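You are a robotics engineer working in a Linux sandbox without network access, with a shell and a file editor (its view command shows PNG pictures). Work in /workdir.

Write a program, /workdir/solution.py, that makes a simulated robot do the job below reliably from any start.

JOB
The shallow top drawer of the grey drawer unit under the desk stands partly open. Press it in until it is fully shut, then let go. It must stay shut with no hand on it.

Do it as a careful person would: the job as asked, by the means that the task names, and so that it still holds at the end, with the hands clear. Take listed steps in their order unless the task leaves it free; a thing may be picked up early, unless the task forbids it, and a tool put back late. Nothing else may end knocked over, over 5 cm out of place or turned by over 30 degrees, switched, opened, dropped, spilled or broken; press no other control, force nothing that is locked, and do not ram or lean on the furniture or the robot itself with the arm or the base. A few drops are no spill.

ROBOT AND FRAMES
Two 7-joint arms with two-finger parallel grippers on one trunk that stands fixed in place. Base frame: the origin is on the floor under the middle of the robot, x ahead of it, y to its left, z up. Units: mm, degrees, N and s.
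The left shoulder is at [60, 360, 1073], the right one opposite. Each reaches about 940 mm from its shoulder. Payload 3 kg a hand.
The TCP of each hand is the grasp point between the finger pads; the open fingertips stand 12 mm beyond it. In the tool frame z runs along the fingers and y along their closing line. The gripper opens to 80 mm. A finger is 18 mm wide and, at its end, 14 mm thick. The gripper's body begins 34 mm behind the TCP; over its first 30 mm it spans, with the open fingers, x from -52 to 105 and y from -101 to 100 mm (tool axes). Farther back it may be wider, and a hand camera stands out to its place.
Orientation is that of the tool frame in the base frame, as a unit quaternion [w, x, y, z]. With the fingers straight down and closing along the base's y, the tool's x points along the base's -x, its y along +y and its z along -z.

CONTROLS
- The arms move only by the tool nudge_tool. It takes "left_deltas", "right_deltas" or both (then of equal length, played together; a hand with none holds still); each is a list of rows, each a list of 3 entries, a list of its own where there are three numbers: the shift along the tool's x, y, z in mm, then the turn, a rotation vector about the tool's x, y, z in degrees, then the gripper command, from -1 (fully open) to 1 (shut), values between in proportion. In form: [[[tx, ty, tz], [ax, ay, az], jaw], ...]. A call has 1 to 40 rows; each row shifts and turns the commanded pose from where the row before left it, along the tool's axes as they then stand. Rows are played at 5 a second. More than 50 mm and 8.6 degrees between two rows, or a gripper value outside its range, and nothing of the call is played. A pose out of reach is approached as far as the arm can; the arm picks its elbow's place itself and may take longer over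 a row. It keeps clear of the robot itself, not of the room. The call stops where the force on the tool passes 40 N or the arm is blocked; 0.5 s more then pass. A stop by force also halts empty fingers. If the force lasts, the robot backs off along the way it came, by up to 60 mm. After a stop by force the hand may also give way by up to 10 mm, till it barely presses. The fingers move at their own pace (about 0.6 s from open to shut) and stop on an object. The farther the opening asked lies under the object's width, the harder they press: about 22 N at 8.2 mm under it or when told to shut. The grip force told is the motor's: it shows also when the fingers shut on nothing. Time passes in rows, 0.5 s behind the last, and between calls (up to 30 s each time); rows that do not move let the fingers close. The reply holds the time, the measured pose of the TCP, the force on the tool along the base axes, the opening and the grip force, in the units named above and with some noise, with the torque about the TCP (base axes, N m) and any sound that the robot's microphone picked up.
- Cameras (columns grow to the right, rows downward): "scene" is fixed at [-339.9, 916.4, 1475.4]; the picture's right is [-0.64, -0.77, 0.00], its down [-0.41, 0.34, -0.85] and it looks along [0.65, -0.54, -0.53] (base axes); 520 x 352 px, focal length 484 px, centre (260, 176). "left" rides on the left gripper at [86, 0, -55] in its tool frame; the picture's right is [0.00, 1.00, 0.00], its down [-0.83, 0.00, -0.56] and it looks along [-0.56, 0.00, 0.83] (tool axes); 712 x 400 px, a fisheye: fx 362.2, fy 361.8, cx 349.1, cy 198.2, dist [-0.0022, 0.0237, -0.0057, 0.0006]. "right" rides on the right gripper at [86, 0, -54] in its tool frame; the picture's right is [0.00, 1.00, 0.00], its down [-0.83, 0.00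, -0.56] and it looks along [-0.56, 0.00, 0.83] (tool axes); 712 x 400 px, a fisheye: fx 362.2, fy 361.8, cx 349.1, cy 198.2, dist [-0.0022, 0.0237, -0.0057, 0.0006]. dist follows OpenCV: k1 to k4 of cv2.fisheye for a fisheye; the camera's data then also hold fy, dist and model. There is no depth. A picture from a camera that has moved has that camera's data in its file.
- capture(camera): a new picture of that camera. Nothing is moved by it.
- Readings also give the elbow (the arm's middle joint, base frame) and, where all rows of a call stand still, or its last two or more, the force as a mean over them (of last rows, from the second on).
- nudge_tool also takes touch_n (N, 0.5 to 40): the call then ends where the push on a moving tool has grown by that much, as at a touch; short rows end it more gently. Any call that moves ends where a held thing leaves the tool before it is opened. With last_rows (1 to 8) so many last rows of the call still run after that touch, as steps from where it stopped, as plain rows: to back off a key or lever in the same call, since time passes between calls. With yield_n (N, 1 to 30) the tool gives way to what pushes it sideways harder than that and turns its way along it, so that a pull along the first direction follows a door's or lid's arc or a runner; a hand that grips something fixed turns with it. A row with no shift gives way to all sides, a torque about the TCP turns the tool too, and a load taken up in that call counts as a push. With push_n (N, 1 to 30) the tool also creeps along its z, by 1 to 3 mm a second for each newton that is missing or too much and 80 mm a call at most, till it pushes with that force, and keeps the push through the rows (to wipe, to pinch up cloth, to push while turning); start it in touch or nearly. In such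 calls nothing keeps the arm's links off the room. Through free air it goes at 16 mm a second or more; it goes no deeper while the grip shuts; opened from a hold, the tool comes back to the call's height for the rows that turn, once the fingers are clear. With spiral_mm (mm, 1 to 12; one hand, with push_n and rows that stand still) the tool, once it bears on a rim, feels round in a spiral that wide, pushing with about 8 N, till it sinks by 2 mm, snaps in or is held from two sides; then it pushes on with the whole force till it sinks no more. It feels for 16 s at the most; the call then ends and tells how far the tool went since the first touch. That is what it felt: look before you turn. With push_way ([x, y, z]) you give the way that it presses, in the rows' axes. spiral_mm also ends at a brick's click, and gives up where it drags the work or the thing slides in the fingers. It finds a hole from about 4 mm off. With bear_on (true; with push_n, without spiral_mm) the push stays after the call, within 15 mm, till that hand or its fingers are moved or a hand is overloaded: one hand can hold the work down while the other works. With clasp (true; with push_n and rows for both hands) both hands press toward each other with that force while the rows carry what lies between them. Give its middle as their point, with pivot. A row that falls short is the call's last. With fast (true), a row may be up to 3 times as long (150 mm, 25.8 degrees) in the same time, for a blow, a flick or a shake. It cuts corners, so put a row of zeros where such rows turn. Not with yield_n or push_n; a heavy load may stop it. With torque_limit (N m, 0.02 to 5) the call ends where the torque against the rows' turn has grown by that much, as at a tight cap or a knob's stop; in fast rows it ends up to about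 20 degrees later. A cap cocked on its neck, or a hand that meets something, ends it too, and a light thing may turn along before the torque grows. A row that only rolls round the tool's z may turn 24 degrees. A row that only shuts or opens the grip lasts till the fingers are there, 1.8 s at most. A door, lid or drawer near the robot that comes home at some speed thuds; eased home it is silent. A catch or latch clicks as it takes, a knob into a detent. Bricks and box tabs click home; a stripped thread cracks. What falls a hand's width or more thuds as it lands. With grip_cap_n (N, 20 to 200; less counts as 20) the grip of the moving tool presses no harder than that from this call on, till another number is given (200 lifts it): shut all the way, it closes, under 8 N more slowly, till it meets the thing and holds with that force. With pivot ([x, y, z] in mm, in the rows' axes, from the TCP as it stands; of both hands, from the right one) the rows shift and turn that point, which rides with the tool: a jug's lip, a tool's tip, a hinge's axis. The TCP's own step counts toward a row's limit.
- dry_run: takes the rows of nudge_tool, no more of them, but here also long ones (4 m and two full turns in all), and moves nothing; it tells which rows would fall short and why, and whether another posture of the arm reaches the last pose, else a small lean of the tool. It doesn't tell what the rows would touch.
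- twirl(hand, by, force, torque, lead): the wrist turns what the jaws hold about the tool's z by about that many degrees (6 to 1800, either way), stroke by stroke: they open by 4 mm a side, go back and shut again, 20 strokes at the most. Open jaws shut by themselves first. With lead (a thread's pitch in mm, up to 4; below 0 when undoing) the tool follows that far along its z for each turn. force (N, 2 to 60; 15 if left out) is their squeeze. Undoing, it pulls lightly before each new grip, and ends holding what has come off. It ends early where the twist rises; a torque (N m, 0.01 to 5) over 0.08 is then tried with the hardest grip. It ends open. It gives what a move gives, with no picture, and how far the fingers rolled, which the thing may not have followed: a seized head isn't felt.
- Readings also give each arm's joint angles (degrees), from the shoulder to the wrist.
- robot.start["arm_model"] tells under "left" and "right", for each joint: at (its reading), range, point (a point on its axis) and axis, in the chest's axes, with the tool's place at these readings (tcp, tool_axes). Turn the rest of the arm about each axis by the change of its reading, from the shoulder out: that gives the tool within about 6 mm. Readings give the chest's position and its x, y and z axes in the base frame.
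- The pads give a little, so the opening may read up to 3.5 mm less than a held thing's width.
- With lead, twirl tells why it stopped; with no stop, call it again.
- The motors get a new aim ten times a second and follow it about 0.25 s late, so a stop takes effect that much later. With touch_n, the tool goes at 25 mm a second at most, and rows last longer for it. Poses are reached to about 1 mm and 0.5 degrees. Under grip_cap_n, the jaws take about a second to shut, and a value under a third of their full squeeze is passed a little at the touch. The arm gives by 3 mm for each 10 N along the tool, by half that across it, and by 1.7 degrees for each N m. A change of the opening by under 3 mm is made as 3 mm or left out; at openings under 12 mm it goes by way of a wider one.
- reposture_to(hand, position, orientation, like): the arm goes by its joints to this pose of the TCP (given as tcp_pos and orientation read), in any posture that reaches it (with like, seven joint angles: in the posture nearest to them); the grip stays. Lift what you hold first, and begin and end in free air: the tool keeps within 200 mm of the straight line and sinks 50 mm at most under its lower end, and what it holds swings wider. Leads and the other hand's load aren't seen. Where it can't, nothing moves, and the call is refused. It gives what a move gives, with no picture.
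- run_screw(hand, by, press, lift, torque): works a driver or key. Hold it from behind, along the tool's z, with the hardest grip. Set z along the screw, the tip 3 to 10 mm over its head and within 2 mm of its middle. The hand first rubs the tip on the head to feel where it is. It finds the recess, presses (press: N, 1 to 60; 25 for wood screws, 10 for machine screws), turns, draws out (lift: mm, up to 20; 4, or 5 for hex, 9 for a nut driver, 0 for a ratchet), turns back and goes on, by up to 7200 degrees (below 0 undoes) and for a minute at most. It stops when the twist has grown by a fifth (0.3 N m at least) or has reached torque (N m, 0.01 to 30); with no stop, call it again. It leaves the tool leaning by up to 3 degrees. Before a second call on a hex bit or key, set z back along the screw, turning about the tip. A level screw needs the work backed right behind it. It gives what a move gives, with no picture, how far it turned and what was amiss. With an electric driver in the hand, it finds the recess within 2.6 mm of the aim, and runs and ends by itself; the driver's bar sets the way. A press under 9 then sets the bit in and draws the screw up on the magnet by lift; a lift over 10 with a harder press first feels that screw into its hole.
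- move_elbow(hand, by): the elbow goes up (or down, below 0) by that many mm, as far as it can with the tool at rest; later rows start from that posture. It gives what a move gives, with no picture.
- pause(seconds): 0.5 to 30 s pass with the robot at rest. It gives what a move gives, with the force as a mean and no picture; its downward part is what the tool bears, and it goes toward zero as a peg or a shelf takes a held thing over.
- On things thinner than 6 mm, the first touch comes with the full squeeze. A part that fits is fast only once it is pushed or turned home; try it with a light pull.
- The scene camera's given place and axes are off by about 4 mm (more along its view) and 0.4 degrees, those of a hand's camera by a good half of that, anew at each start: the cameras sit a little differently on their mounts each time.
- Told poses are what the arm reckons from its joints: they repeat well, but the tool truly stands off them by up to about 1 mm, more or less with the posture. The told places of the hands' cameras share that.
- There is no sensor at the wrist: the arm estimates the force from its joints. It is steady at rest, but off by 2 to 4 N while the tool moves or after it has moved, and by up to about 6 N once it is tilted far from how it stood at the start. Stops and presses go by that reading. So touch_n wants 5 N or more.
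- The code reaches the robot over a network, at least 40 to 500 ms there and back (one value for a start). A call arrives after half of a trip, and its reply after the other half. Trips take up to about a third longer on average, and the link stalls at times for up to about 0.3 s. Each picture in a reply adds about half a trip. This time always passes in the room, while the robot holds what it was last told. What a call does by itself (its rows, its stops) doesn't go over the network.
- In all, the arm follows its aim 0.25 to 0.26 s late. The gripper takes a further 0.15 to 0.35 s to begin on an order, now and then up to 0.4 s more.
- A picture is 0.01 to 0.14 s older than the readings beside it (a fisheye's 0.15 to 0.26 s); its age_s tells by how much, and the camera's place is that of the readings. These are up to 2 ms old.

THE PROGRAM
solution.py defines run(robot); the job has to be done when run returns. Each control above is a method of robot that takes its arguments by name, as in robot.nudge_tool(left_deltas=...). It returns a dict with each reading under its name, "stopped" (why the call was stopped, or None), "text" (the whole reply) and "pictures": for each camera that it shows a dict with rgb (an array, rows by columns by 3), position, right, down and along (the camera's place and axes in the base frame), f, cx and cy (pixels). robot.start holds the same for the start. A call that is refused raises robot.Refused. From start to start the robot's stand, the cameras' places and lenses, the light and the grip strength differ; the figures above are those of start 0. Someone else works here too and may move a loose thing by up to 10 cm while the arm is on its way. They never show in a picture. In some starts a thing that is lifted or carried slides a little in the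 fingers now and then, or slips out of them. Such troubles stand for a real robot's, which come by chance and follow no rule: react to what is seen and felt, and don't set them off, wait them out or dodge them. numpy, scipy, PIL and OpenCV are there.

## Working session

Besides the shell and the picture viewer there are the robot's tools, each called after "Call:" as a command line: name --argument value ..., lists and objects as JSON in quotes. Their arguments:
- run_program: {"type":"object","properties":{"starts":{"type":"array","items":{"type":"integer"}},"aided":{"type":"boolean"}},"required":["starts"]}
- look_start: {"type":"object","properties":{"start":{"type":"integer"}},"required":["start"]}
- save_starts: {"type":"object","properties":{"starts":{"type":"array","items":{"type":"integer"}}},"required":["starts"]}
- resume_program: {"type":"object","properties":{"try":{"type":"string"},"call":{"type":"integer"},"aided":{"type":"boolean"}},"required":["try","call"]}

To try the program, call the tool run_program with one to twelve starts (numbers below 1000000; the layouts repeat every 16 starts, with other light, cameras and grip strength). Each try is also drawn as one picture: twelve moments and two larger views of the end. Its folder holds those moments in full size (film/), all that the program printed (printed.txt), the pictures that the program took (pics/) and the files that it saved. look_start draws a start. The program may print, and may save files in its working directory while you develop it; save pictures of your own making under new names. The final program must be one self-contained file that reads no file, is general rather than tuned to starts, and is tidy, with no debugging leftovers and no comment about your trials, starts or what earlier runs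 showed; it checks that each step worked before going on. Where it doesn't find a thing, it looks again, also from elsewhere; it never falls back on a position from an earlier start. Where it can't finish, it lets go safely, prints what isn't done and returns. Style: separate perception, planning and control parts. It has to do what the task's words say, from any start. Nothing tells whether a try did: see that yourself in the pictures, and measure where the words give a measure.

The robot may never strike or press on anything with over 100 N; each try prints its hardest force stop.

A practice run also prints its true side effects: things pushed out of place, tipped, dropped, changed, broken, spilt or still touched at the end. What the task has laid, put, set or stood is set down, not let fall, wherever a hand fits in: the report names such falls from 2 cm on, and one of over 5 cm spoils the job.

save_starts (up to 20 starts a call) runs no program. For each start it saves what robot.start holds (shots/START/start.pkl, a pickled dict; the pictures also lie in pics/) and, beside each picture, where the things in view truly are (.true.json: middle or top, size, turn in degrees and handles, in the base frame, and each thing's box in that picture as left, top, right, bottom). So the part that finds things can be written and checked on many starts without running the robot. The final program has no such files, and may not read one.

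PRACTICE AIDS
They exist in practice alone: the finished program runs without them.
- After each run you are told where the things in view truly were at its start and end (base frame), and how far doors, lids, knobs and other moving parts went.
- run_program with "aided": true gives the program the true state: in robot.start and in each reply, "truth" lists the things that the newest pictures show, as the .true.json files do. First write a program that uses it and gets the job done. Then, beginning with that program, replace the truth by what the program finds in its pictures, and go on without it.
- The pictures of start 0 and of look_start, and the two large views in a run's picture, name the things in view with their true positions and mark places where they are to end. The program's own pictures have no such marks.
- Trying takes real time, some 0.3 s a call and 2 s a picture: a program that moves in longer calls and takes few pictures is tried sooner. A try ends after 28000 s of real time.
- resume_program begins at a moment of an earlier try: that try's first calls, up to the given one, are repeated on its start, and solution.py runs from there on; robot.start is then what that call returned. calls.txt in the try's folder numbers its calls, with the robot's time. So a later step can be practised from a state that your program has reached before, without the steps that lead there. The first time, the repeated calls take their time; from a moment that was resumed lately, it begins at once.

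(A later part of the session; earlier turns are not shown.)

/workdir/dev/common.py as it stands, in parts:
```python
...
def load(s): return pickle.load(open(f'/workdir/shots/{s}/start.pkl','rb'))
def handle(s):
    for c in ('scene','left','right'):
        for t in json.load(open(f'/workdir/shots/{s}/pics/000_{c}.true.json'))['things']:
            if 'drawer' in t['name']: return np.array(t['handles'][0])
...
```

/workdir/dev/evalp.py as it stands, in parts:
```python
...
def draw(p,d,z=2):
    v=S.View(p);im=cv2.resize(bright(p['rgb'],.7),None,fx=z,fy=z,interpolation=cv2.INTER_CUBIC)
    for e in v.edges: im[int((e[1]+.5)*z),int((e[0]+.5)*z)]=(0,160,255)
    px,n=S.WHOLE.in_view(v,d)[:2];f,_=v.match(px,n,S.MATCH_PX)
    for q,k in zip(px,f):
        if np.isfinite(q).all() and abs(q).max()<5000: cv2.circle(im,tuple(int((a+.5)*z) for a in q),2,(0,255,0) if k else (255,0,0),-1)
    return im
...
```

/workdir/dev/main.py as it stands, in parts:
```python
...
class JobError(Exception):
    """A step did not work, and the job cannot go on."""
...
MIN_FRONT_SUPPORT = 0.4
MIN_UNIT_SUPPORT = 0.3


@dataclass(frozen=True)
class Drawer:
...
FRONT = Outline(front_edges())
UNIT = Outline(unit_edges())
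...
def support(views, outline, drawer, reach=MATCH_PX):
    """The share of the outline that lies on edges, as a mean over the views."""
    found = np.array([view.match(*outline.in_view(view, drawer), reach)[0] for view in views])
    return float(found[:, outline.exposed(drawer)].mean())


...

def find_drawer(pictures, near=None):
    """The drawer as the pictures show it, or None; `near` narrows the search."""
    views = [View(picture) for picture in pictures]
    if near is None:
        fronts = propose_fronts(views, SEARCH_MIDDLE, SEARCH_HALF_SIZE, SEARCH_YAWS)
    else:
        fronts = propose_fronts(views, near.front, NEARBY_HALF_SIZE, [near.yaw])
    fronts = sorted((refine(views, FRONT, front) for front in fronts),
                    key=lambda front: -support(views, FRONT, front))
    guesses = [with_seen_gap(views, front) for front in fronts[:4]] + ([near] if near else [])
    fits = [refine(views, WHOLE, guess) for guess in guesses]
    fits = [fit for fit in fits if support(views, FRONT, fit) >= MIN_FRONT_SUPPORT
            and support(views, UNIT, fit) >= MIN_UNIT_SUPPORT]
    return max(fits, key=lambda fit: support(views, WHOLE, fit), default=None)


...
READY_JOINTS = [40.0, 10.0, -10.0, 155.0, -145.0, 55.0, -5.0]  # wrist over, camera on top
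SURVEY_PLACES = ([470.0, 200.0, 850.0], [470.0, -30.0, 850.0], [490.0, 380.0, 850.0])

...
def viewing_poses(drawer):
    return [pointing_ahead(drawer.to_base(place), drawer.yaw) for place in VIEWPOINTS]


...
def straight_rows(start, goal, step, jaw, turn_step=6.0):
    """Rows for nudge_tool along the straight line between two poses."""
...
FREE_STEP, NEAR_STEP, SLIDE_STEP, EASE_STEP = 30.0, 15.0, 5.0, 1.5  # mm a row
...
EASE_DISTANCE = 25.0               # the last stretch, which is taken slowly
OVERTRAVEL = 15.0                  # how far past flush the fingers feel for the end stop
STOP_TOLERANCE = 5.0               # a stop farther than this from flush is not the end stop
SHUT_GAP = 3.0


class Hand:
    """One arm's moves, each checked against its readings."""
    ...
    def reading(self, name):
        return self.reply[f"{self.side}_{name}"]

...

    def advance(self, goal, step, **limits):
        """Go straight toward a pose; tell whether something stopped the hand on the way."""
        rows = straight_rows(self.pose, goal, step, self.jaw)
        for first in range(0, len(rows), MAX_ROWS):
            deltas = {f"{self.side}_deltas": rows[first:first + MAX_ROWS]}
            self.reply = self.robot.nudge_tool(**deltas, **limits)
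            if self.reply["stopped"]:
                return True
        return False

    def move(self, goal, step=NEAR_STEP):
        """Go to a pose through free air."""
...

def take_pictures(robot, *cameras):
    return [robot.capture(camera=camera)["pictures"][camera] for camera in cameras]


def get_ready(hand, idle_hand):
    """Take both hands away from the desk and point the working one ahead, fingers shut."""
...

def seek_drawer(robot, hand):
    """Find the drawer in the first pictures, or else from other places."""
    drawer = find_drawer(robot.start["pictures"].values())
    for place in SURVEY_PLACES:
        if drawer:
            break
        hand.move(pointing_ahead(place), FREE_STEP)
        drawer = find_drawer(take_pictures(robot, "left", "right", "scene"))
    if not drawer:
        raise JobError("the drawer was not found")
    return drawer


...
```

Call:
run_program --starts '[1,2,3,7,8,11,20,22]' --aided true

```text
start 1: the program ran to its end; ended at 72 s after 32 calls; force stops 0; side effects: none; picture: runs/004_start1/film.png
truly, at the start (base frame, mm): top pedestal drawer middle [753.0, 130.0, 503.0], slid to 120.0 (shut 0.0, open 455.0); stubby screwdriver middle [661.0, 200.0, 507.0], turned -1.0 degrees; flat screwdriver middle [732.0, 257.0, 506.0], turned 4.0 degrees; marker pen middle [812.0, 200.0, 499.0], turned 3.0 degrees
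truly, at the end (base frame, mm): top pedestal drawer middle [873.0, 130.0, 503.0], slid to -0.0 (shut 0.0, open 455.0)
truly, parts that move: top pedestal drawer slides from 0 (shut) to 455 (open) mm: 120 at the start, -0 to 120 on the way, -0 at the end; middle pedestal drawer slides from 0 (shut) to 455 (open) mm: 0 at the start, 0 to 0 on the way, 0 at the end; parts scale tare button slides from 0 (shut) to 2 (open) mm: -0 at the start, -0 to -0 on the way, -0 at the end
[633.7, 131.3, 548.3] [-4.3, 0.5, 0.5] None None
[655.1, 130.9, 548.3] [-3.4, 0.6, 3.4] click stopped in row 19 (left hand): the force on the tool changed by as much as was asked; the commanded pose now lies on the row's line, as far along as the tool got
-4.7 True

start 2: the program ran to its end; ended at 76 s after 34 calls; force stops 0; side effects: none; picture: runs/004_start2/film.png
truly, at the start (base frame, mm): top pedestal drawer middle [803.0, 30.0, 503.0], slid to 120.0 (shut 0.0, open 455.0); stubby screwdriver middle [711.0, 100.0, 507.0], turned -1.0 degrees; flat screwdriver middle [782.0, 156.0, 506.0], turned 4.0 degrees
truly, at the end (base frame, mm): top pedestal drawer middle [923.0, 30.0, 503.0], slid to 0.0 (shut 0.0, open 455.0)
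truly, parts that move: top pedestal drawer slides from 0 (shut) to 455 (open) mm: 120 at the start, -0 to 120 on the way, 0 at the end; middle pedestal drawer slides from 0 (shut) to 455 (open) mm: 0 at the start, 0 to 0 on the way, 0 at the end; parts scale tare button slides from 0 (shut) to 2 (open) mm: -0 at the start, -0 to -0 on the way, -0 at the end
[686.0, 30.8, 547.0] [-1.6, -2.7, 2.2] None None
[705.6, 30.6, 547.7] [-0.2, -2.5, 3.1] click stopped in row 18 (left hand): the force on the tool changed by as much as was asked; the commanded pose now lies on the row's line, as far along as the tool got
[705.6, 30.3, 547.5] [-0.5, -0.3, 2.3] None stopped in row 6 (left hand): the force on the tool changed by as much as was asked; the commanded pose now lies on the row's line, as far along as the tool got
[705.0, 29.7, 548.0] [0.2, -2.0, 3.1] None stopped in row 11 (left hand): the force on the tool changed by as much as was asked; the commanded pose now lies on the row's line, as far along as the tool got
-6.0 True

start 3: the program ran to its end; ended at 75 s after 32 calls; force stops 0; side effects: none; picture: runs/004_start3/film.png
truly, at the start (base frame, mm): top pedestal drawer middle [803.0, 80.0, 503.0], slid to 120.0 (shut 0.0, open 455.0); stubby screwdriver middle [711.0, 150.0, 507.0], turned -1.0 degrees; flat screwdriver middle [782.0, 206.0, 506.0], turned 4.0 degrees; marker pen middle [862.0, 150.0, 499.0], turned 3.0 degrees
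truly, at the end (base frame, mm): top pedestal drawer middle [923.0, 80.0, 503.0], slid to 0.0 (shut 0.0, open 455.0)
truly, parts that move: top pedestal drawer slides from 0 (shut) to 455 (open) mm: 120 at the start, -0 to 120 on the way, 0 at the end; middle pedestal drawer slides from 0 (shut) to 455 (open) mm: 0 at the start, 0 to 0 on the way, 0 at the end; parts scale tare button slides from 0 (shut) to 2 (open) mm: -0 at the start, -0 to -0 on the way, -0 at the end
[678.4, 81.2, 545.5] [1.1, 0.5, -1.3] None None
[705.3, 80.3, 545.0] [-0.2, 1.0, 0.9] click stopped in row 22 (left hand): the force on the tool changed by as much as was asked; the commanded pose now lies on the row's line, as far along as the tool got
1.5 True

start 7: the program ran to its end; ended at 74 s after 32 calls; force stops 0; side effects: none; picture: runs/004_start7/film.png
truly, at the start (base frame, mm): top pedestal drawer middle [753.0, 130.0, 503.0], slid to 120.0 (shut 0.0, open 455.0); flat screwdriver middle [732.0, 257.0, 506.0], turned 4.0 degrees; stubby screwdriver middle [661.0, 200.0, 507.0], turned -1.0 degrees; marker pen middle [812.0, 200.0, 499.0], turned 3.0 degrees
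truly, at the end (base frame, mm): top pedestal drawer middle [873.0, 130.0, 503.0], slid to 0.0 (shut 0.0, open 455.0)
truly, parts that move: top pedestal drawer slides from 0 (shut) to 455 (open) mm: 120 at the start, -0 to 120 on the way, 0 at the end; middle pedestal drawer slides from 0 (shut) to 455 (open) mm: 0 at the start, 0 to 0 on the way, 0 at the end; parts scale tare button slides from 0 (shut) to 2 (open) mm: -0 at the start, -0 to -0 on the way, -0 at the end
[630.4, 128.7, 548.1] [-3.4, 0.6, 3.6] None None
[655.3, 128.4, 547.8] [-5.6, 0.3, 5.8] click stopped in row 22 (left hand): the force on the tool changed by as much as was asked; the commanded pose now lies on the row's line, as far along as the tool got
-0.4 True

start 8: the program ran to its end; ended at 73 s after 32 calls; force stops 0; side effects: none; picture: runs/004_start8/film.png
truly, at the start (base frame, mm): top pedestal drawer middle [803.0, 30.0, 503.0], slid to 120.0 (shut 0.0, open 455.0); stubby screwdriver middle [711.0, 100.0, 507.0], turned -1.0 degrees; flat screwdriver middle [782.0, 156.0, 506.0], turned 4.0 degrees; marker pen middle [862.0, 100.0, 499.0], turned 3.0 degrees
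truly, at the end (base frame, mm): top pedestal drawer middle [923.0, 30.0, 503.0], slid to 0.0 (shut 0.0, open 455.0)
truly, parts that move: top pedestal drawer slides from 0 (shut) to 455 (open) mm: 120 at the start, 0 to 120 on the way, 0 at the end; middle pedestal drawer slides from 0 (shut) to 455 (open) mm: 0 at the start, 0 to 0 on the way, 0 at the end; parts scale tare button slides from 0 (shut) to 2 (open) mm: -0 at the start, -0 to -0 on the way, -0 at the end
[679.8, 28.6, 546.6] [-0.2, 1.8, 0.8] None None
[705.3, 28.3, 547.0] [2.4, 2.8, 2.5] click stopped in row 21 (left hand): the force on the tool changed by as much as was asked; the commanded pose now lies on the row's line, as far along as the tool got
0.4 True

start 11: the program ran to its end; ended at 75 s after 32 calls; force stops 0; side effects: none; picture: runs/004_start11/film.png
truly, at the start (base frame, mm): top pedestal drawer middle [803.0, 30.0, 503.0], slid to 120.0 (shut 0.0, open 455.0); flat screwdriver middle [782.0, 156.0, 506.0], turned 4.0 degrees; stubby screwdriver middle [711.0, 100.0, 507.0], turned -1.0 degrees; marker pen middle [862.0, 100.0, 499.0], turned 3.0 degrees
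truly, at the end (base frame, mm): top pedestal drawer middle [923.0, 30.0, 503.0], slid to -0.0 (shut 0.0, open 455.0)
truly, parts that move: top pedestal drawer slides from 0 (shut) to 455 (open) mm: 120 at the start, -0 to 120 on the way, -0 at the end; middle pedestal drawer slides from 0 (shut) to 455 (open) mm: 0 at the start, 0 to 0 on the way, 0 at the end; parts scale tare button slides from 0 (shut) to 2 (open) mm: -0 at the start, -0 to -0 on the way, -0 at the end
[678.5, 28.6, 543.5] [0.5, -0.9, -0.6] None None
[705.4, 28.6, 543.9] [-3.2, 1.1, 2.5] click stopped in row 22 (left hand): the force on the tool changed by as much as was asked; the commanded pose now lies on the row's line, as far along as the tool got
1.5 True

start 20: the program ran to its end; ended at 78 s after 32 calls; force stops 0; side effects: none; picture: runs/004_start20/film.png
truly, at the start (base frame, mm): top pedestal drawer middle [753.0, 130.0, 503.0], slid to 120.0 (shut 0.0, open 455.0); flat screwdriver middle [732.0, 257.0, 506.0], turned 4.0 degrees; stubby screwdriver middle [661.0, 200.0, 507.0], turned -1.0 degrees; marker pen middle [812.0, 200.0, 499.0], turned 3.0 degrees
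truly, at the end (base frame, mm): top pedestal drawer middle [873.0, 130.0, 503.0], slid to 0.0 (shut 0.0, open 455.0)
truly, parts that move: top pedestal drawer slides from 0 (shut) to 455 (open) mm: 120 at the start, -0 to 120 on the way, 0 at the end; middle pedestal drawer slides from 0 (shut) to 455 (open) mm: 0 at the start, 0 to 0 on the way, 0 at the end; parts scale tare button slides from 0 (shut) to 2 (open) mm: -0 at the start, -0 to -0 on the way, -0 at the end
[633.1, 129.5, 546.3] [-1.2, -2.3, -0.5] None None
[655.2, 129.0, 546.5] [0.0, -3.3, 0.7] click stopped in row 20 (left hand): the force on the tool changed by as much as was asked; the commanded pose now lies on the row's line, as far along as the tool got
-3.7 True

start 22: the program ran to its end; ended at 77 s after 32 calls; force stops 0; side effects: none; picture: runs/004_start22/film.png
truly, at the start (base frame, mm): top pedestal drawer middle [803.0, 80.0, 503.0], slid to 120.0 (shut 0.0, open 455.0); stubby screwdriver middle [711.0, 150.0, 507.0], turned -1.0 degrees; flat screwdriver middle [782.0, 207.0, 506.0], turned 4.0 degrees
truly, at the end (base frame, mm): top pedestal drawer middle [923.0, 80.0, 503.0], slid to -0.0 (shut 0.0, open 455.0)
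truly, parts that move: top pedestal drawer slides from 0 (shut) to 455 (open) mm: 120 at the start, -0 to 120 on the way, -0 at the end; middle pedestal drawer slides from 0 (shut) to 455 (open) mm: 0 at the start, 0 to 0 on the way, 0 at the end; parts scale tare button slides from 0 (shut) to 2 (open) mm: -0 at the start, -0 to -0 on the way, -0 at the end
[678.8, 79.7, 547.9] [-1.8, 2.7, 0.7] None None
[705.4, 79.1, 548.4] [-0.1, 2.0, -0.4] click stopped in row 23 (left hand): the force on the tool changed by as much as was asked; the commanded pose now lies on the row's line, as far along as the tool got
1.1 True
```

```bash
cd /workdir; cp dev/main.py solution.py; cat > dev/evalc.py <<'E'
from evalp import *
import glob
def sets(): return [(f.split('/')[-2],pickle.load(open(f,'rb'))) for f in sorted(glob.glob('/workdir/runs/*/close.pkl'))]
if __name__=='__main__':
    ims=[]
    for name,data in sets():
        out=[]
        for k,now,h,f,yaw,gap,p in data:
            d=S.find_drawer([p],S.Drawer(f,yaw,gap));e=d.front-h-[37.5,0,0]
            out.append('%3.0f:%4.1f,%4.1f,%4.1f'%(abs(now),e[0],e[2],d.gap-now))
            if name.endswith('start2') and k==0 and (now>100 or now<1): ims.append(draw(p,d)[:720,:760])
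        print(name[4:].ljust(8),' '.join(out))
    Image.fromarray(np.hstack(ims[:2])).save('/workdir/pics/fit.png')
E
cd dev; OPENBLAS_NUM_THREADS=1 python3 evalc.py
```

```text
start1   120: 3.5, 1.5, 0.8 120: 4.1, 1.4, 0.8 120: 4.2, 1.2, 1.1  47: 4.1, 2.8,-0.5  22: 3.3, 1.9,-0.6   0: 2.3, 3.1, 0.6   0: 4.0, 2.9,-0.4   0: 2.5, 2.1, 0.9
start11  120:-1.7,-2.4, 0.1 120:-1.7,-3.2, 0.4 120:-1.1,-2.4, 0.2  55:-2.1,-1.7, 0.0  26:-2.0,-1.6,-0.5   0:-0.9,-0.5,-1.5   0:-0.8,-1.7,-1.4   0:-1.0,-0.7,-1.1
start2   120: 4.1, 1.2, 1.5 120: 4.7, 0.5, 1.3 120: 4.1, 0.4, 1.2  46: 3.3, 1.6,-0.1  20: 4.0, 1.6,-1.0   0: 2.6, 2.5, 0.7   0: 2.8, 0.7, 0.5   0: 1.8, 2.7, 0.6
start20  120: 3.1,-0.5, 0.3 120: 3.1,-0.9, 0.3 120: 3.5,-0.7, 0.4  48: 3.1,-0.2,-0.1  22: 3.0, 0.0,-1.0   0: 1.9, 0.6, 0.9   0: 2.6,-0.1, 0.6   0: 2.4, 0.6, 0.8
start22  120:-2.1, 0.9, 0.9 120:-2.1, 1.7, 0.4 120:-2.0, 0.9, 1.2  53:-2.2, 1.7, 0.2  27:-2.3, 1.9,-0.3   0:-1.8, 2.7,-1.7   0:-1.5, 3.0,-2.0   0:-3.1, 1.7, 0.6
start3   120:-1.5,-1.5,-0.2 120:-1.2,-2.1,-0.0 120:-1.1,-1.7,-0.1  51:-1.3,-1.1,-0.3  26:-2.1,-0.7,-0.8   0:-1.7,-1.0, 0.7   0:-1.3,-1.2,-0.2   0:-2.3,-0.6, 0.1
start7   120:-0.1, 0.9, 0.4 120:-0.1, 0.5, 0.3 120: 0.1, 0.9, 0.3  51: 0.1, 1.0,-0.2  25:-0.7, 1.9,-0.6   0:-1.4, 1.9, 0.7   0:-0.7, 1.1,-0.1   0:-0.9, 0.6, 0.5
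start8   120:-0.6, 0.1, 0.1 120: 0.6, 0.5, 0.8 120:-0.2,-0.4, 0.6  50:-0.3,-0.0,-0.0  26:-0.4,-0.8,-0.2   0:-0.7, 0.0,-1.3   0: 0.1, 0.4,-1.1   0:-0.2, 0.7, 0.4
```

View /workdir/pics/fit.png

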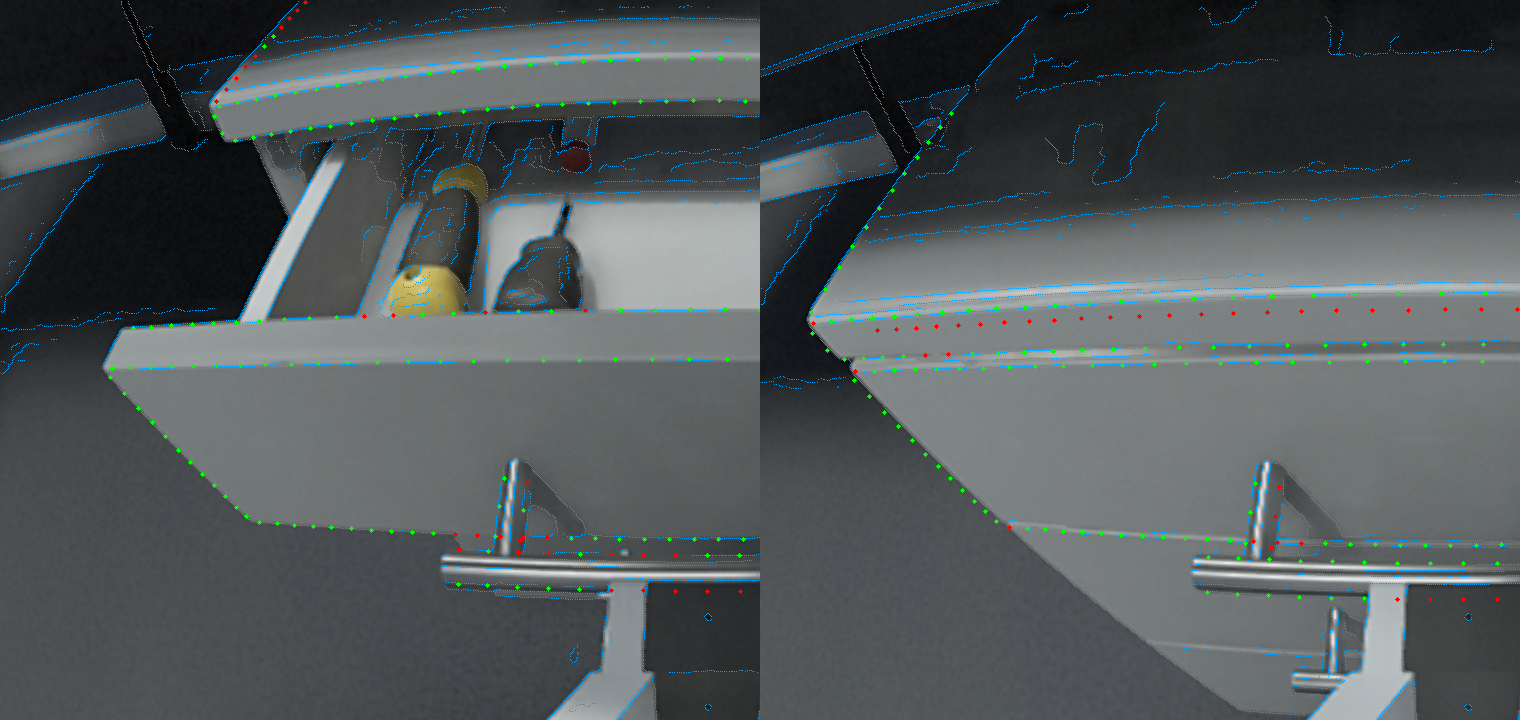

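```bash
cd /workdir; python3 - <<'E'
s=open('dev/main.py').read()
def rep(a,b):
    global s
    assert s.count(a)==1,a
    s=s.replace(a,b)
rep("STOP_TOLERANCE = 5.0  ","STOP_TOLERANCE = 10.0 ")
rep("OVERTRAVEL = 15.0","OVERTRAVEL = 20.0")
rep("SHUT_GAP = 3.0\n","SHUT_GAP = 3.0                     # flush, as closely as the camera can tell\n")
rep("MIN_UNIT_SUPPORT = 0.3\n","MIN_UNIT_SUPPORT = 0.3\nMIN_GAP = -4.0  # a fit that sinks the front deeper into the unit is a false one\n")
rep('''    fits = [fit for fit in fits if support(views, FRONT, fit) >= MIN_FRONT_SUPPORT
            and support(views, UNIT, fit) >= MIN_UNIT_SUPPORT]
''','''    fits = [fit for fit in fits if is_credible(views, fit)]
''')
rep('''def find_drawer(''','''def is_credible(views, drawer):
    return (drawer.gap >= MIN_GAP and support(views, FRONT, drawer) >= MIN_FRONT_SUPPORT
            and support(views, UNIT, drawer) >= MIN_UNIT_SUPPORT)


def find_drawer(''')
open('dev/main.py','w').write(s)
E
cp dev/main.py solution.py
cd dev; OPENBLAS_NUM_THREADS=1 python3 - <<'E'
import sys; sys.path.insert(0,'..')
from common import *
import solution as S
np.set_printoptions(precision=1,suppress=True)
for s in (0,5,8):
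    P=list(load(s)['pictures'].values())
    print(s,'flipped',S.find_drawer([dict(p,rgb=p['rgb'][::-1].copy()) for p in P]))
    R=Rot.from_euler('z',12-2.5*s,degrees=True);t=np.array([60-20*s,-200+30*s,40.])
    d=S.find_drawer([dict(p,position=R.apply(p['position'])+t,**{k:R.apply(p[k]) for k in('right','down','along')}) for p in P])
    print('  moved world',d.front-R.apply(handle(s)+[37.5,0,0])-t,round(d.yaw-12+2.5*s,1),round(d.gap))
    d=S.find_drawer([dict(p,rgb=np.clip(p['rgb']*.5+np.random.randn(*p['rgb'].shape)*3,0,255).astype(np.uint8)) for p in P])
    print('  dark+noise',d and (d.front-handle(s)-[37.5,0,0],round(d.gap)))
print('blank',S.find_drawer([dict(p,rgb=p['rgb']*0) for p in P]))
E
cat > recover_tail.py <<'E'


_find, _press = find_drawer, press_in
_n = {'far': 0, 'press': 0}
def find_drawer(pictures, near=None):
    d = _find(pictures, near)
    if near is None:
        _n['far'] += 1
        print('far look', d and (d.front.round(), round(d.gap)))
        if _n['far'] < 4: return None
    return d
def press_in(hand, drawer, forces):
    _n['press'] += 1
    return _press(hand, replace(drawer, gap=drawer.gap - 55) if _n['press'] == 1 else drawer, forces)
E
cat main.py recover_tail.py > ../solution.py
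```

```text
0 flipped None
  moved world [ 1.5  0.7 -3.5] 0.2 123
  dark+noise (array([ 2.6,  0.6, -3.1]), 122)
5 flipped None
  moved world [-1.  -1.3 -0.5] -0.2 119
  dark+noise (array([-1.2, -1.7, -0.1]), 119)
8 flipped None
  moved world [ 2.3 -2.8  1.7] 0.2 119
  dark+noise (array([ 2.7, -2.3,  1.6]), 119)
blank None
```

Call:
run_program --starts '[4,5]' --aided true

```text
start 4: the program ran to its end; ended at 37 s after 16 calls; force stops 0; side effects: none; picture: runs/005_start4/film.png
truly, at the start (base frame, mm): top pedestal drawer middle [753.0, 130.0, 503.0], slid to 120.0 (shut 0.0, open 455.0); stubby screwdriver middle [661.0, 200.0, 507.0], turned -1.0 degrees; flat screwdriver middle [732.0, 257.0, 506.0], turned 4.0 degrees; marker pen middle [812.0, 200.0, 499.0], turned 3.0 degrees
truly, at the end (base frame, mm): top pedestal drawer middle [753.0, 130.0, 503.0], slid to 120.0 (shut 0.0, open 455.0); stubby screwdriver middle [661.0, 200.0, 507.0], turned -1.0 degrees
truly, parts that move: top pedestal drawer slides from 0 (shut) to 455 (open) mm: 120 at the start, 120 to 120 on the way, 120 at the end
far look (array([552., 129., 511.]), 122)
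far look (array([552., 127., 510.]), 121)
far look (array([553., 128., 509.]), 122)
Not done: the drawer is not known to be shut, as the left hand cannot reach [490. 380. 850.].
Not done: the hand is not fully withdrawn, as the left hand cannot reach [470. 323. 890.].

start 5: the program ran to its end; ended at 38 s after 16 calls; force stops 0; side effects: none; picture: runs/005_start5/film.png
truly, at the start (base frame, mm): top pedestal drawer middle [803.0, 30.0, 503.0], slid to 120.0 (shut 0.0, open 455.0); stubby screwdriver middle [711.0, 100.0, 507.0], turned -1.0 degrees; flat screwdriver middle [782.0, 157.0, 506.0], turned 4.0 degrees; marker pen middle [862.0, 100.0, 499.0], turned 3.0 degrees
truly, at the end (base frame, mm): top pedestal drawer middle [803.0, 30.0, 503.0], slid to 120.0 (shut 0.0, open 455.0)
truly, parts that move: top pedestal drawer slides from 0 (shut) to 455 (open) mm: 120 at the start, 120 to 120 on the way, 120 at the end
far look (array([598.,  28., 516.]), 119)
far look (array([605.,  31., 508.]), 123)
far look (array([606.,  30., 508.]), 122)
Not done: the drawer is not known to be shut, as the left hand cannot reach [490. 380. 850.].
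Not done: the hand is not fully withdrawn, as the left hand cannot reach [470. 329. 890.].
```

```bash
cd /workdir; tail -4 runs/005_start4/calls.txt | cut -c1-250; python3 - <<'E'
s=open('dev/main.py').read()
def rep(a,b):
    global s
    assert s.count(a)==1,a
    s=s.replace(a,b)
rep("[490.0, 380.0, 850.0]","[460.0, 120.0, 780.0]")
rep('''    def advance(self''','''    def can_reach(self, goal):
        rows = straight_rows(self.pose, goal, FREE_STEP, self.jaw)
        return "fall short" not in self.robot.dry_run(**{f"{self.side}_deltas": rows})["text"]

    def advance(self''')
a=s.index("def seek_drawer");b=s.index("def press_in")
s=s[:a]+'''def look_from(robot, hand, poses, cameras, near=None):
    """Look from one pose after another, as far as they are in reach, till the drawer is seen."""
    for pose in filter(hand.can_reach, poses):
        hand.move(pose)
        pictures = [robot.capture(camera=camera)["pictures"][camera] for camera in cameras]
        drawer = find_drawer(pictures, near)
        if drawer:
            return drawer
    raise JobError("it could not be made out from any place in reach")


def seek_drawer(robot, hand):
    """Find the drawer in the first pictures, or else from other places."""
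    survey = map(pointing_ahead, SURVEY_PLACES)
    return (find_drawer(robot.start["pictures"].values())
            or look_from(robot, hand, survey, ["left", "right", "scene"]))


def inspect(robot, hand, expected):
    """Measure the drawer from close by, with the hand off it."""
    return look_from(robot, hand, viewing_poses(expected), [hand.side], near=expected)


'''+s[b:]
rep('''def take_pictures(robot, *cameras):
    return [robot.capture(camera=camera)["pictures"][camera] for camera in cameras]


''','')
open('dev/main.py','w').write(s)
E
cat dev/main.py dev/recover_tail.py > solution.py
```

```text
13 34.0 s nudge_tool
14 35.1 s nudge_tool
15 36.3 s nudge_tool
16 37.2 s nudge_tool
```

Call:
run_program --starts '[4,5]' --aided true

```text
start 4: the program ran to its end; ended at 88 s after 38 calls; force stops 0; side effects: none; picture: runs/006_start4/film.png
truly, at the start (base frame, mm): top pedestal drawer middle [753.0, 130.0, 503.0], slid to 120.0 (shut 0.0, open 455.0); stubby screwdriver middle [661.0, 200.0, 507.0], turned -1.0 degrees; flat screwdriver middle [732.0, 257.0, 506.0], turned 4.0 degrees; marker pen middle [812.0, 200.0, 499.0], turned 3.0 degrees
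truly, at the end (base frame, mm): top pedestal drawer middle [873.0, 130.0, 503.0], slid to 0.0 (shut 0.0, open 455.0)
truly, parts that move: top pedestal drawer slides from 0 (shut) to 455 (open) mm: 120 at the start, -0 to 120 on the way, 0 at the end; middle pedestal drawer slides from 0 (shut) to 455 (open) mm: 0 at the start, 0 to 0 on the way, 0 at the end
far look (array([552., 129., 511.]), 122)
far look (array([552., 126., 509.]), 121)
far look (array([553., 128., 509.]), 122)
far look (array([553., 127., 509.]), 123)
The drawer's front is at [551. 129. 516.] and stands 120 mm out.
Pressed it in by 85.2 mm, feeling no stop. Let go, it stands 33.4 mm out.
Pressed it in by 33.1 mm, up to a stop. Let go, it stands 1.0 mm out.
Done: the drawer is shut and stays so with no hand on it.

start 5: the program ran to its end; ended at 88 s after 38 calls; force stops 0; side effects: none; picture: runs/006_start5/film.png
truly, at the start (base frame, mm): top pedestal drawer middle [803.0, 30.0, 503.0], slid to 120.0 (shut 0.0, open 455.0); stubby screwdriver middle [711.0, 100.0, 507.0], turned -1.0 degrees; flat screwdriver middle [782.0, 157.0, 506.0], turned 4.0 degrees; marker pen middle [862.0, 100.0, 499.0], turned 3.0 degrees
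truly, at the end (base frame, mm): top pedestal drawer middle [923.0, 30.0, 503.0], slid to 0.0 (shut 0.0, open 455.0)
truly, parts that move: top pedestal drawer slides from 0 (shut) to 455 (open) mm: 120 at the start, -0 to 120 on the way, 0 at the end; middle pedestal drawer slides from 0 (shut) to 455 (open) mm: 0 at the start, 0 to 0 on the way, 0 at the end; parts scale tare button slides from 0 (shut) to 2 (open) mm: -0 at the start, -0 to -0 on the way, -0 at the end
far look (array([598.,  28., 516.]), 119)
far look (array([605.,  31., 508.]), 123)
far look (array([605.,  31., 509.]), 124)
far look (array([605.,  31., 510.]), 124)
The drawer's front is at [602.  32. 518.] and stands 122 mm out.
Pressed it in by 87.9 mm, feeling no stop. Let go, it stands 28.5 mm out.
Pressed it in by 26.9 mm, up to a stop. Let go, it stands 0.8 mm out.
Done: the drawer is shut and stays so with no hand on it.
```

```bash
cd /workdir; cp dev/main.py solution.py; awk 'length>100' solution.py; grep -nE 'truth|pickle|open\(' solution.py; sed -n '/^def get_ready/,$p' solution.py
```

```text
def get_ready(hand, idle_hand):
    """Take both hands away from the desk and point the working one ahead, fingers shut."""
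    idle_hand.park()
    hand.park()
    hand.reposture(pointing_ahead(READY), READY_JOINTS)
    if hand.reading("opening") > SHUT_OPENING:
        raise JobError("the fingers did not shut")


def look_from(robot, hand, poses, cameras, near=None):
    """Look from one pose after another, as far as they are in reach, till the drawer is seen."""
    for pose in filter(hand.can_reach, poses):
        hand.move(pose)
        pictures = [robot.capture(camera=camera)["pictures"][camera] for camera in cameras]
        drawer = find_drawer(pictures, near)
        if drawer:
            return drawer
    raise JobError("it could not be made out from any place in reach")


def seek_drawer(robot, hand):
    """Find the drawer in the first pictures, or else from other places."""
    survey = map(pointing_ahead, SURVEY_PLACES)
    return (find_drawer(robot.start["pictures"].values())
            or look_from(robot, hand, survey, ["left", "right", "scene"]))


def inspect(robot, hand, expected):
    """Measure the drawer from close by, with the hand off it."""
    return look_from(robot, hand, viewing_poses(expected), [hand.side], near=expected)


def press_in(hand, drawer, forces):
    """Press the front in and back off; tell how far it went and whether it met a stop."""
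    hand.move(pressing_pose(drawer, -PRESS_STANDOFF))
    hand.advance(pressing_pose(drawer, drawer.gap - EASE_DISTANCE), SLIDE_STEP, touch_n=forces[0])
    for force in forces:
        met_stop = hand.advance(pressing_pose(drawer, drawer.gap + OVERTRAVEL), EASE_STEP,
                                touch_n=force)
        travel = drawer.depth_of(hand.pose.position) + FINGER_LEAD
        if not met_stop or travel > drawer.gap - STOP_TOLERANCE:
            break
    hand.move(pressing_pose(drawer, travel - 2.0 * PRESS_STANDOFF))
    return travel, met_stop


def shut_drawer(robot, hand):
    drawer = seek_drawer(robot, hand)
    hand.move(overhead(viewing_poses(drawer)[0]), FREE_STEP)
    drawer = inspect(robot, hand, drawer)
    print(f"The drawer's front is at {drawer.front.round()} and stands {drawer.gap:.0f} mm out.")
    for attempt in range(len(PRESS_FORCES)):
        travel, met_stop = press_in(hand, drawer, PRESS_FORCES[attempt:])
        drawer = inspect(robot, hand, drawer.pushed_in(travel))
        print(f"Pressed it in by {travel:.1f} mm, {'up to a' if met_stop else 'feeling no'} stop. "
              f"Let go, it stands {drawer.gap:.1f} mm out.")
        if met_stop and drawer.gap < SHUT_GAP:
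            return
    raise JobError("the drawer was not felt and seen to be fully shut")


def withdraw(robot, hand):
    try:
        for pose in way_out(hand.pose):
            hand.move(pose)
    except (JobError, robot.Refused) as trouble:
        print(f"Not done: the hand is not fully withdrawn, as {trouble}.")


def run(robot):
    hand = Hand(robot, "left", JAW_SHUT)
    try:
        get_ready(hand, Hand(robot, "right", JAW_OPEN))
        shut_drawer(robot, hand)
        print("Done: the drawer is shut and stays so with no hand on it.")
    except (JobError, robot.Refused) as trouble:
        print(f"Not done: the drawer is not known to be shut, as {trouble}.")
    finally:
        withdraw(robot, hand)
```

Call:
run_program --starts '[1600,2417,3202,4803,6404,8005,9606,11207,12808,14409,16010,17611]'

```text
start 1600: the program ran to its end; ended at 44 s after 16 calls; force stops 1, the hardest at 40 N; side effects: none; picture: runs/007_start1600/film.png
truly, at the start (base frame, mm): top pedestal drawer middle [803.0, 80.0, 503.0], slid to 120.0 (shut 0.0, open 455.0); stubby screwdriver middle [711.0, 150.0, 507.0], turned -1.0 degrees; flat screwdriver middle [782.0, 206.0, 506.0], turned 4.0 degrees; marker pen middle [862.0, 150.0, 499.0], turned 3.0 degrees
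truly, at the end (base frame, mm): top pedestal drawer middle [923.0, 80.0, 503.0], slid to 0.0 (shut 0.0, open 455.0)
truly, parts that move: top pedestal drawer slides from 0 (shut) to 455 (open) mm: 120 at the start, 0 to 120 on the way, 0 at the end; middle pedestal drawer slides from 0 (shut) to 455 (open) mm: 0 at the start, 0 to 0 on the way, 0 at the end
The drawer's front is at [600.  79. 517.] and stands 120 mm out.
Pressed it in by 119.1 mm, up to a stop. Let go, it stands 0.4 mm out.
Done: the drawer is shut and stays so with no hand on it.

start 2417: the program ran to its end; ended at 43 s after 16 calls; force stops 0; side effects: none; picture: runs/007_start2417/film.png
truly, at the start (base frame, mm): top pedestal drawer middle [753.0, 130.0, 503.0], slid to 120.0 (shut 0.0, open 455.0); stubby screwdriver middle [661.0, 200.0, 507.0], turned -1.0 degrees; flat screwdriver middle [732.0, 257.0, 506.0], turned 4.0 degrees
truly, at the end (base frame, mm): top pedestal drawer middle [873.0, 130.0, 503.0], slid to 0.0 (shut 0.0, open 455.0)
truly, parts that move: top pedestal drawer slides from 0 (shut) to 455 (open) mm: 120 at the start, 0 to 120 on the way, 0 at the end; middle pedestal drawer slides from 0 (shut) to 455 (open) mm: 0 at the start, 0 to 0 on the way, 0 at the end
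The drawer's front is at [552. 129. 515.] and stands 121 mm out.
Pressed it in by 117.5 mm, up to a stop. Let go, it stands 0.9 mm out.
Done: the drawer is shut and stays so with no hand on it.

start 3202: the program ran to its end; ended at 47 s after 16 calls; force stops 0; side effects: none; picture: runs/007_start3202/film.png
truly, at the start (base frame, mm): top pedestal drawer middle [803.0, 30.0, 503.0], slid to 120.0 (shut 0.0, open 455.0); stubby screwdriver middle [711.0, 100.0, 507.0], turned -1.0 degrees; flat screwdriver middle [782.0, 156.0, 506.0], turned 4.0 degrees; marker pen middle [862.0, 100.0, 499.0], turned 3.0 degrees
truly, at the end (base frame, mm): top pedestal drawer middle [923.0, 30.0, 503.0], slid to -0.0 (shut 0.0, open 455.0)
truly, parts that move: top pedestal drawer slides from 0 (shut) to 455 (open) mm: 120 at the start, 0 to 120 on the way, -0 at the end; middle pedestal drawer slides from 0 (shut) to 455 (open) mm: 0 at the start, 0 to 0 on the way, 0 at the end
The drawer's front is at [602.  32. 514.] and stands 120 mm out.
Pressed it in by 116.9 mm, up to a stop. Let go, it stands 1.1 mm out.
Done: the drawer is shut and stays so with no hand on it.

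start 4803: the program ran to its end; ended at 46 s after 16 calls; force stops 0; side effects: none; picture: runs/007_start4803/film.png
truly, at the start (base frame, mm): top pedestal drawer middle [803.0, 80.0, 503.0], slid to 120.0 (shut 0.0, open 455.0); stubby screwdriver middle [711.0, 150.0, 507.0], turned -1.0 degrees; flat screwdriver middle [782.0, 207.0, 506.0], turned 4.0 degrees
truly, at the end (base frame, mm): top pedestal drawer middle [923.0, 80.0, 503.0], slid to 0.0 (shut 0.0, open 455.0)
truly, parts that move: top pedestal drawer slides from 0 (shut) to 455 (open) mm: 120 at the start, -0 to 120 on the way, 0 at the end; middle pedestal drawer slides from 0 (shut) to 455 (open) mm: 0 at the start, 0 to 0 on the way, 0 at the end
The drawer's front is at [600.  81. 514.] and stands 120 mm out.
Pressed it in by 118.4 mm, up to a stop. Let go, it stands 1.1 mm out.
Done: the drawer is shut and stays so with no hand on it.

start 6404: the program ran to its end; ended at 46 s after 16 calls; force stops 0; side effects: none; picture: runs/007_start6404/film.png
truly, at the start (base frame, mm): top pedestal drawer middle [753.0, 130.0, 503.0], slid to 120.0 (shut 0.0, open 455.0); stubby screwdriver middle [661.0, 200.0, 507.0], turned -1.0 degrees; flat screwdriver middle [732.0, 257.0, 506.0], turned 4.0 degrees
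truly, at the end (base frame, mm): top pedestal drawer middle [873.0, 130.0, 503.0], slid to 0.0 (shut 0.0, open 455.0)
truly, parts that move: top pedestal drawer slides from 0 (shut) to 455 (open) mm: 120 at the start, -0 to 120 on the way, 0 at the end; middle pedestal drawer slides from 0 (shut) to 455 (open) mm: 0 at the start, 0 to 0 on the way, 0 at the end
The drawer's front is at [550. 134. 515.] and stands 121 mm out.
Pressed it in by 120.2 mm, up to a stop. Let go, it stands 0.3 mm out.
Done: the drawer is shut and stays so with no hand on it.

start 8005: the program ran to its end; ended at 49 s after 16 calls; force stops 0; side effects: none; picture: runs/007_start8005/film.png
truly, at the start (base frame, mm): top pedestal drawer middle [803.0, 30.0, 503.0], slid to 120.0 (shut 0.0, open 455.0); stubby screwdriver middle [711.0, 100.0, 507.0], turned -1.0 degrees; flat screwdriver middle [782.0, 156.0, 506.0], turned 4.0 degrees; marker pen middle [862.0, 100.0, 499.0], turned 3.0 degrees
truly, at the end (base frame, mm): top pedestal drawer middle [923.0, 30.0, 503.0], slid to 0.0 (shut 0.0, open 455.0)
truly, parts that move: top pedestal drawer slides from 0 (shut) to 455 (open) mm: 120 at the start, 0 to 120 on the way, 0 at the end; middle pedestal drawer slides from 0 (shut) to 455 (open) mm: 0 at the start, 0 to 0 on the way, 0 at the end
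The drawer's front is at [598.  30. 515.] and stands 120 mm out.
Pressed it in by 120.6 mm, up to a stop. Let go, it stands 0.6 mm out.
Done: the drawer is shut and stays so with no hand on it.

start 9606: the program ran to its end; ended at 43 s after 16 calls; force stops 0; side effects: none; picture: runs/007_start9606/film.png
truly, at the start (base frame, mm): top pedestal drawer middle [803.0, 80.0, 503.0], slid to 120.0 (shut 0.0, open 455.0); stubby screwdriver middle [711.0, 150.0, 507.0], turned -1.0 degrees; flat screwdriver middle [782.0, 206.0, 506.0], turned 4.0 degrees
truly, at the end (base frame, mm): top pedestal drawer middle [923.0, 80.0, 503.0], slid to 0.0 (shut 0.0, open 455.0)
truly, parts that move: top pedestal drawer slides from 0 (shut) to 455 (open) mm: 120 at the start, -0 to 120 on the way, 0 at the end; middle pedestal drawer slides from 0 (shut) to 455 (open) mm: 0 at the start, 0 to 0 on the way, 0 at the end
The drawer's front is at [600.  77. 512.] and stands 121 mm out.
Pressed it in by 119.2 mm, up to a stop. Let go, it stands 0.5 mm out.
Done: the drawer is shut and stays so with no hand on it.

start 11207: the program ran to its end; ended at 46 s after 16 calls; force stops 0; side effects: none; picture: runs/007_start11207/film.png
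truly, at the start (base frame, mm): top pedestal drawer middle [753.0, 130.0, 503.0], slid to 120.0 (shut 0.0, open 455.0); stubby screwdriver middle [661.0, 200.0, 507.0], turned -1.0 degrees; flat screwdriver middle [732.0, 257.0, 506.0], turned 4.0 degrees
truly, at the end (base frame, mm): top pedestal drawer middle [873.0, 130.0, 503.0], slid to 0.0 (shut 0.0, open 455.0)
truly, parts that move: top pedestal drawer slides from 0 (shut) to 455 (open) mm: 120 at the start, -0 to 120 on the way, 0 at the end; middle pedestal drawer slides from 0 (shut) to 455 (open) mm: 0 at the start, 0 to 0 on the way, 0 at the end
The drawer's front is at [552. 128. 517.] and stands 120 mm out.
Pressed it in by 116.9 mm, up to a stop. Let go, it stands 1.0 mm out.
Done: the drawer is shut and stays so with no hand on it.

start 12808: the program ran to its end; ended at 45 s after 16 calls; force stops 0; side effects: none; picture: runs/007_start12808/film.png
truly, at the start (base frame, mm): top pedestal drawer middle [803.0, 30.0, 503.0], slid to 120.0 (shut 0.0, open 455.0); flat screwdriver middle [782.0, 156.0, 506.0], turned 4.0 degrees; stubby screwdriver middle [711.0, 100.0, 507.0], turned -1.0 degrees
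truly, at the end (base frame, mm): top pedestal drawer middle [923.0, 30.0, 503.0], slid to 0.0 (shut 0.0, open 455.0)
truly, parts that move: top pedestal drawer slides from 0 (shut) to 455 (open) mm: 120 at the start, -0 to 120 on the way, 0 at the end; middle pedestal drawer slides from 0 (shut) to 455 (open) mm: 0 at the start, 0 to 0 on the way, 0 at the end
The drawer's front is at [599.  30. 517.] and stands 121 mm out.
Pressed it in by 119.8 mm, up to a stop. Let go, it stands 0.4 mm out.
Done: the drawer is shut and stays so with no hand on it.

start 14409: the program ran to its end; ended at 45 s after 16 calls; force stops 0; side effects: none; picture: runs/007_start14409/film.png
truly, at the start (base frame, mm): top pedestal drawer middle [803.0, 80.0, 503.0], slid to 120.0 (shut 0.0, open 455.0); stubby screwdriver middle [711.0, 150.0, 507.0], turned -1.0 degrees; flat screwdriver middle [782.0, 206.0, 506.0], turned 4.0 degrees
truly, at the end (base frame, mm): top pedestal drawer middle [923.0, 80.0, 503.0], slid to 0.0 (shut 0.0, open 455.0)
truly, parts that move: top pedestal drawer slides from 0 (shut) to 455 (open) mm: 120 at the start, -0 to 120 on the way, 0 at the end; middle pedestal drawer slides from 0 (shut) to 455 (open) mm: 0 at the start, 0 to 0 on the way, 0 at the end
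The drawer's front is at [602.  79. 517.] and stands 121 mm out.
Pressed it in by 118.2 mm, up to a stop. Let go, it stands 1.1 mm out.
Done: the drawer is shut and stays so with no hand on it.

start 16010: the program ran to its end; ended at 43 s after 16 calls; force stops 0; side effects: none; picture: runs/007_start16010/film.png
truly, at the start (base frame, mm): top pedestal drawer middle [753.0, 130.0, 503.0], slid to 120.0 (shut 0.0, open 455.0); stubby screwdriver middle [661.0, 200.0, 507.0], turned -1.0 degrees; flat screwdriver middle [732.0, 257.0, 506.0], turned 4.0 degrees; marker pen middle [812.0, 200.0, 499.0], turned 3.0 degrees
truly, at the end (base frame, mm): top pedestal drawer middle [873.0, 130.0, 503.0], slid to 0.0 (shut 0.0, open 455.0)
truly, parts that move: top pedestal drawer slides from 0 (shut) to 455 (open) mm: 120 at the start, -0 to 120 on the way, 0 at the end; middle pedestal drawer slides from 0 (shut) to 455 (open) mm: 0 at the start, 0 to 0 on the way, 0 at the end
The drawer's front is at [552. 129. 519.] and stands 120 mm out.
Pressed it in by 117.5 mm, up to a stop. Let go, it stands 0.8 mm out.
Done: the drawer is shut and stays so with no hand on it.

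start 17611: the program ran to its end; ended at 48 s after 16 calls; force stops 0; side effects: none; picture: runs/007_start17611/film.png
truly, at the start (base frame, mm): top pedestal drawer middle [803.0, 30.0, 503.0], slid to 120.0 (shut 0.0, open 455.0); flat screwdriver middle [782.0, 157.0, 506.0], turned 4.0 degrees; stubby screwdriver middle [711.0, 100.0, 507.0], turned -1.0 degrees; marker pen middle [862.0, 100.0, 499.0], turned 3.0 degrees
truly, at the end (base frame, mm): top pedestal drawer middle [923.0, 30.0, 503.0], slid to 0.0 (shut 0.0, open 455.0)
truly, parts that move: top pedestal drawer slides from 0 (shut) to 455 (open) mm: 120 at the start, 0 to 120 on the way, 0 at the end; middle pedestal drawer slides from 0 (shut) to 455 (open) mm: 0 at the start, 0 to 0 on the way, 0 at the end
The drawer's front is at [601.  30. 517.] and stands 121 mm out.
Pressed it in by 119.2 mm, up to a stop. Let go, it stands 0.7 mm out.
Done: the drawer is shut and stays so with no hand on it.
```

```bash
cd /workdir; cat runs/007_start1600/calls.txt | cut -c1-260; cat > dev/log_tail.py <<'E'


_adv = Hand.advance
def _logged(self, goal, step, **k):
    r = _adv(self, goal, step, **k)
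    if k or r: print(self.reply['t'], self.reading('tcp_pos'), self.reading('force'), self.reply.get('heard'), (self.reply['stopped'] or '')[:95])
    return r
Hand.advance = _logged
E
cat dev/main.py dev/log_tail.py > solution.py
```

```text
1 2.4 s nudge_tool
2 4.6 s nudge_tool
3 8.8 s reposture_to
4 15.3 s nudge_tool
5 15.4 s dry_run
6 19.6 s nudge_tool
7 19.8 s capture
8 22.0 s nudge_tool
9 28.2 s nudge_tool
10 32.4 s nudge_tool
11 34.6 s nudge_tool
12 34.7 s dry_run
13 36.5 s nudge_tool
14 36.6 s capture
15 39.9 s nudge_tool
16 44.2 s nudge_tool
```

Call:
run_program --starts '[1600]' --aided true

```text
start 1600: the program ran to its end; ended at 44 s after 16 calls; force stops 0; side effects: none; picture: runs/008_start1600/film.png
truly, at the start (base frame, mm): top pedestal drawer middle [803.0, 80.0, 503.0], slid to 120.0 (shut 0.0, open 455.0); stubby screwdriver middle [711.0, 150.0, 507.0], turned -1.0 degrees; flat screwdriver middle [782.0, 206.0, 506.0], turned 4.0 degrees; marker pen middle [862.0, 150.0, 499.0], turned 3.0 degrees
truly, at the end (base frame, mm): top pedestal drawer middle [923.0, 80.0, 503.0], slid to 0.0 (shut 0.0, open 455.0)
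truly, parts that move: top pedestal drawer slides from 0 (shut) to 455 (open) mm: 120 at the start, -0 to 120 on the way, 0 at the end; middle pedestal drawer slides from 0 (shut) to 455 (open) mm: 0 at the start, 0 to 0 on the way, 0 at the end
The drawer's front is at [600.  80. 517.] and stands 120 mm out.
27.8 [680.8, 79.5, 547.1] [-0.2, -1.8, -1.3] None 
32.6 [706.1, 79.6, 547.2] [1.8, 0.5, 0.6] click stopped in row 21 (left hand): the force on the tool changed by as much as was asked; the comma
Pressed it in by 120.3 mm, up to a stop. Let go, it stands 0.7 mm out.
Done: the drawer is shut and stays so with no hand on it.
```

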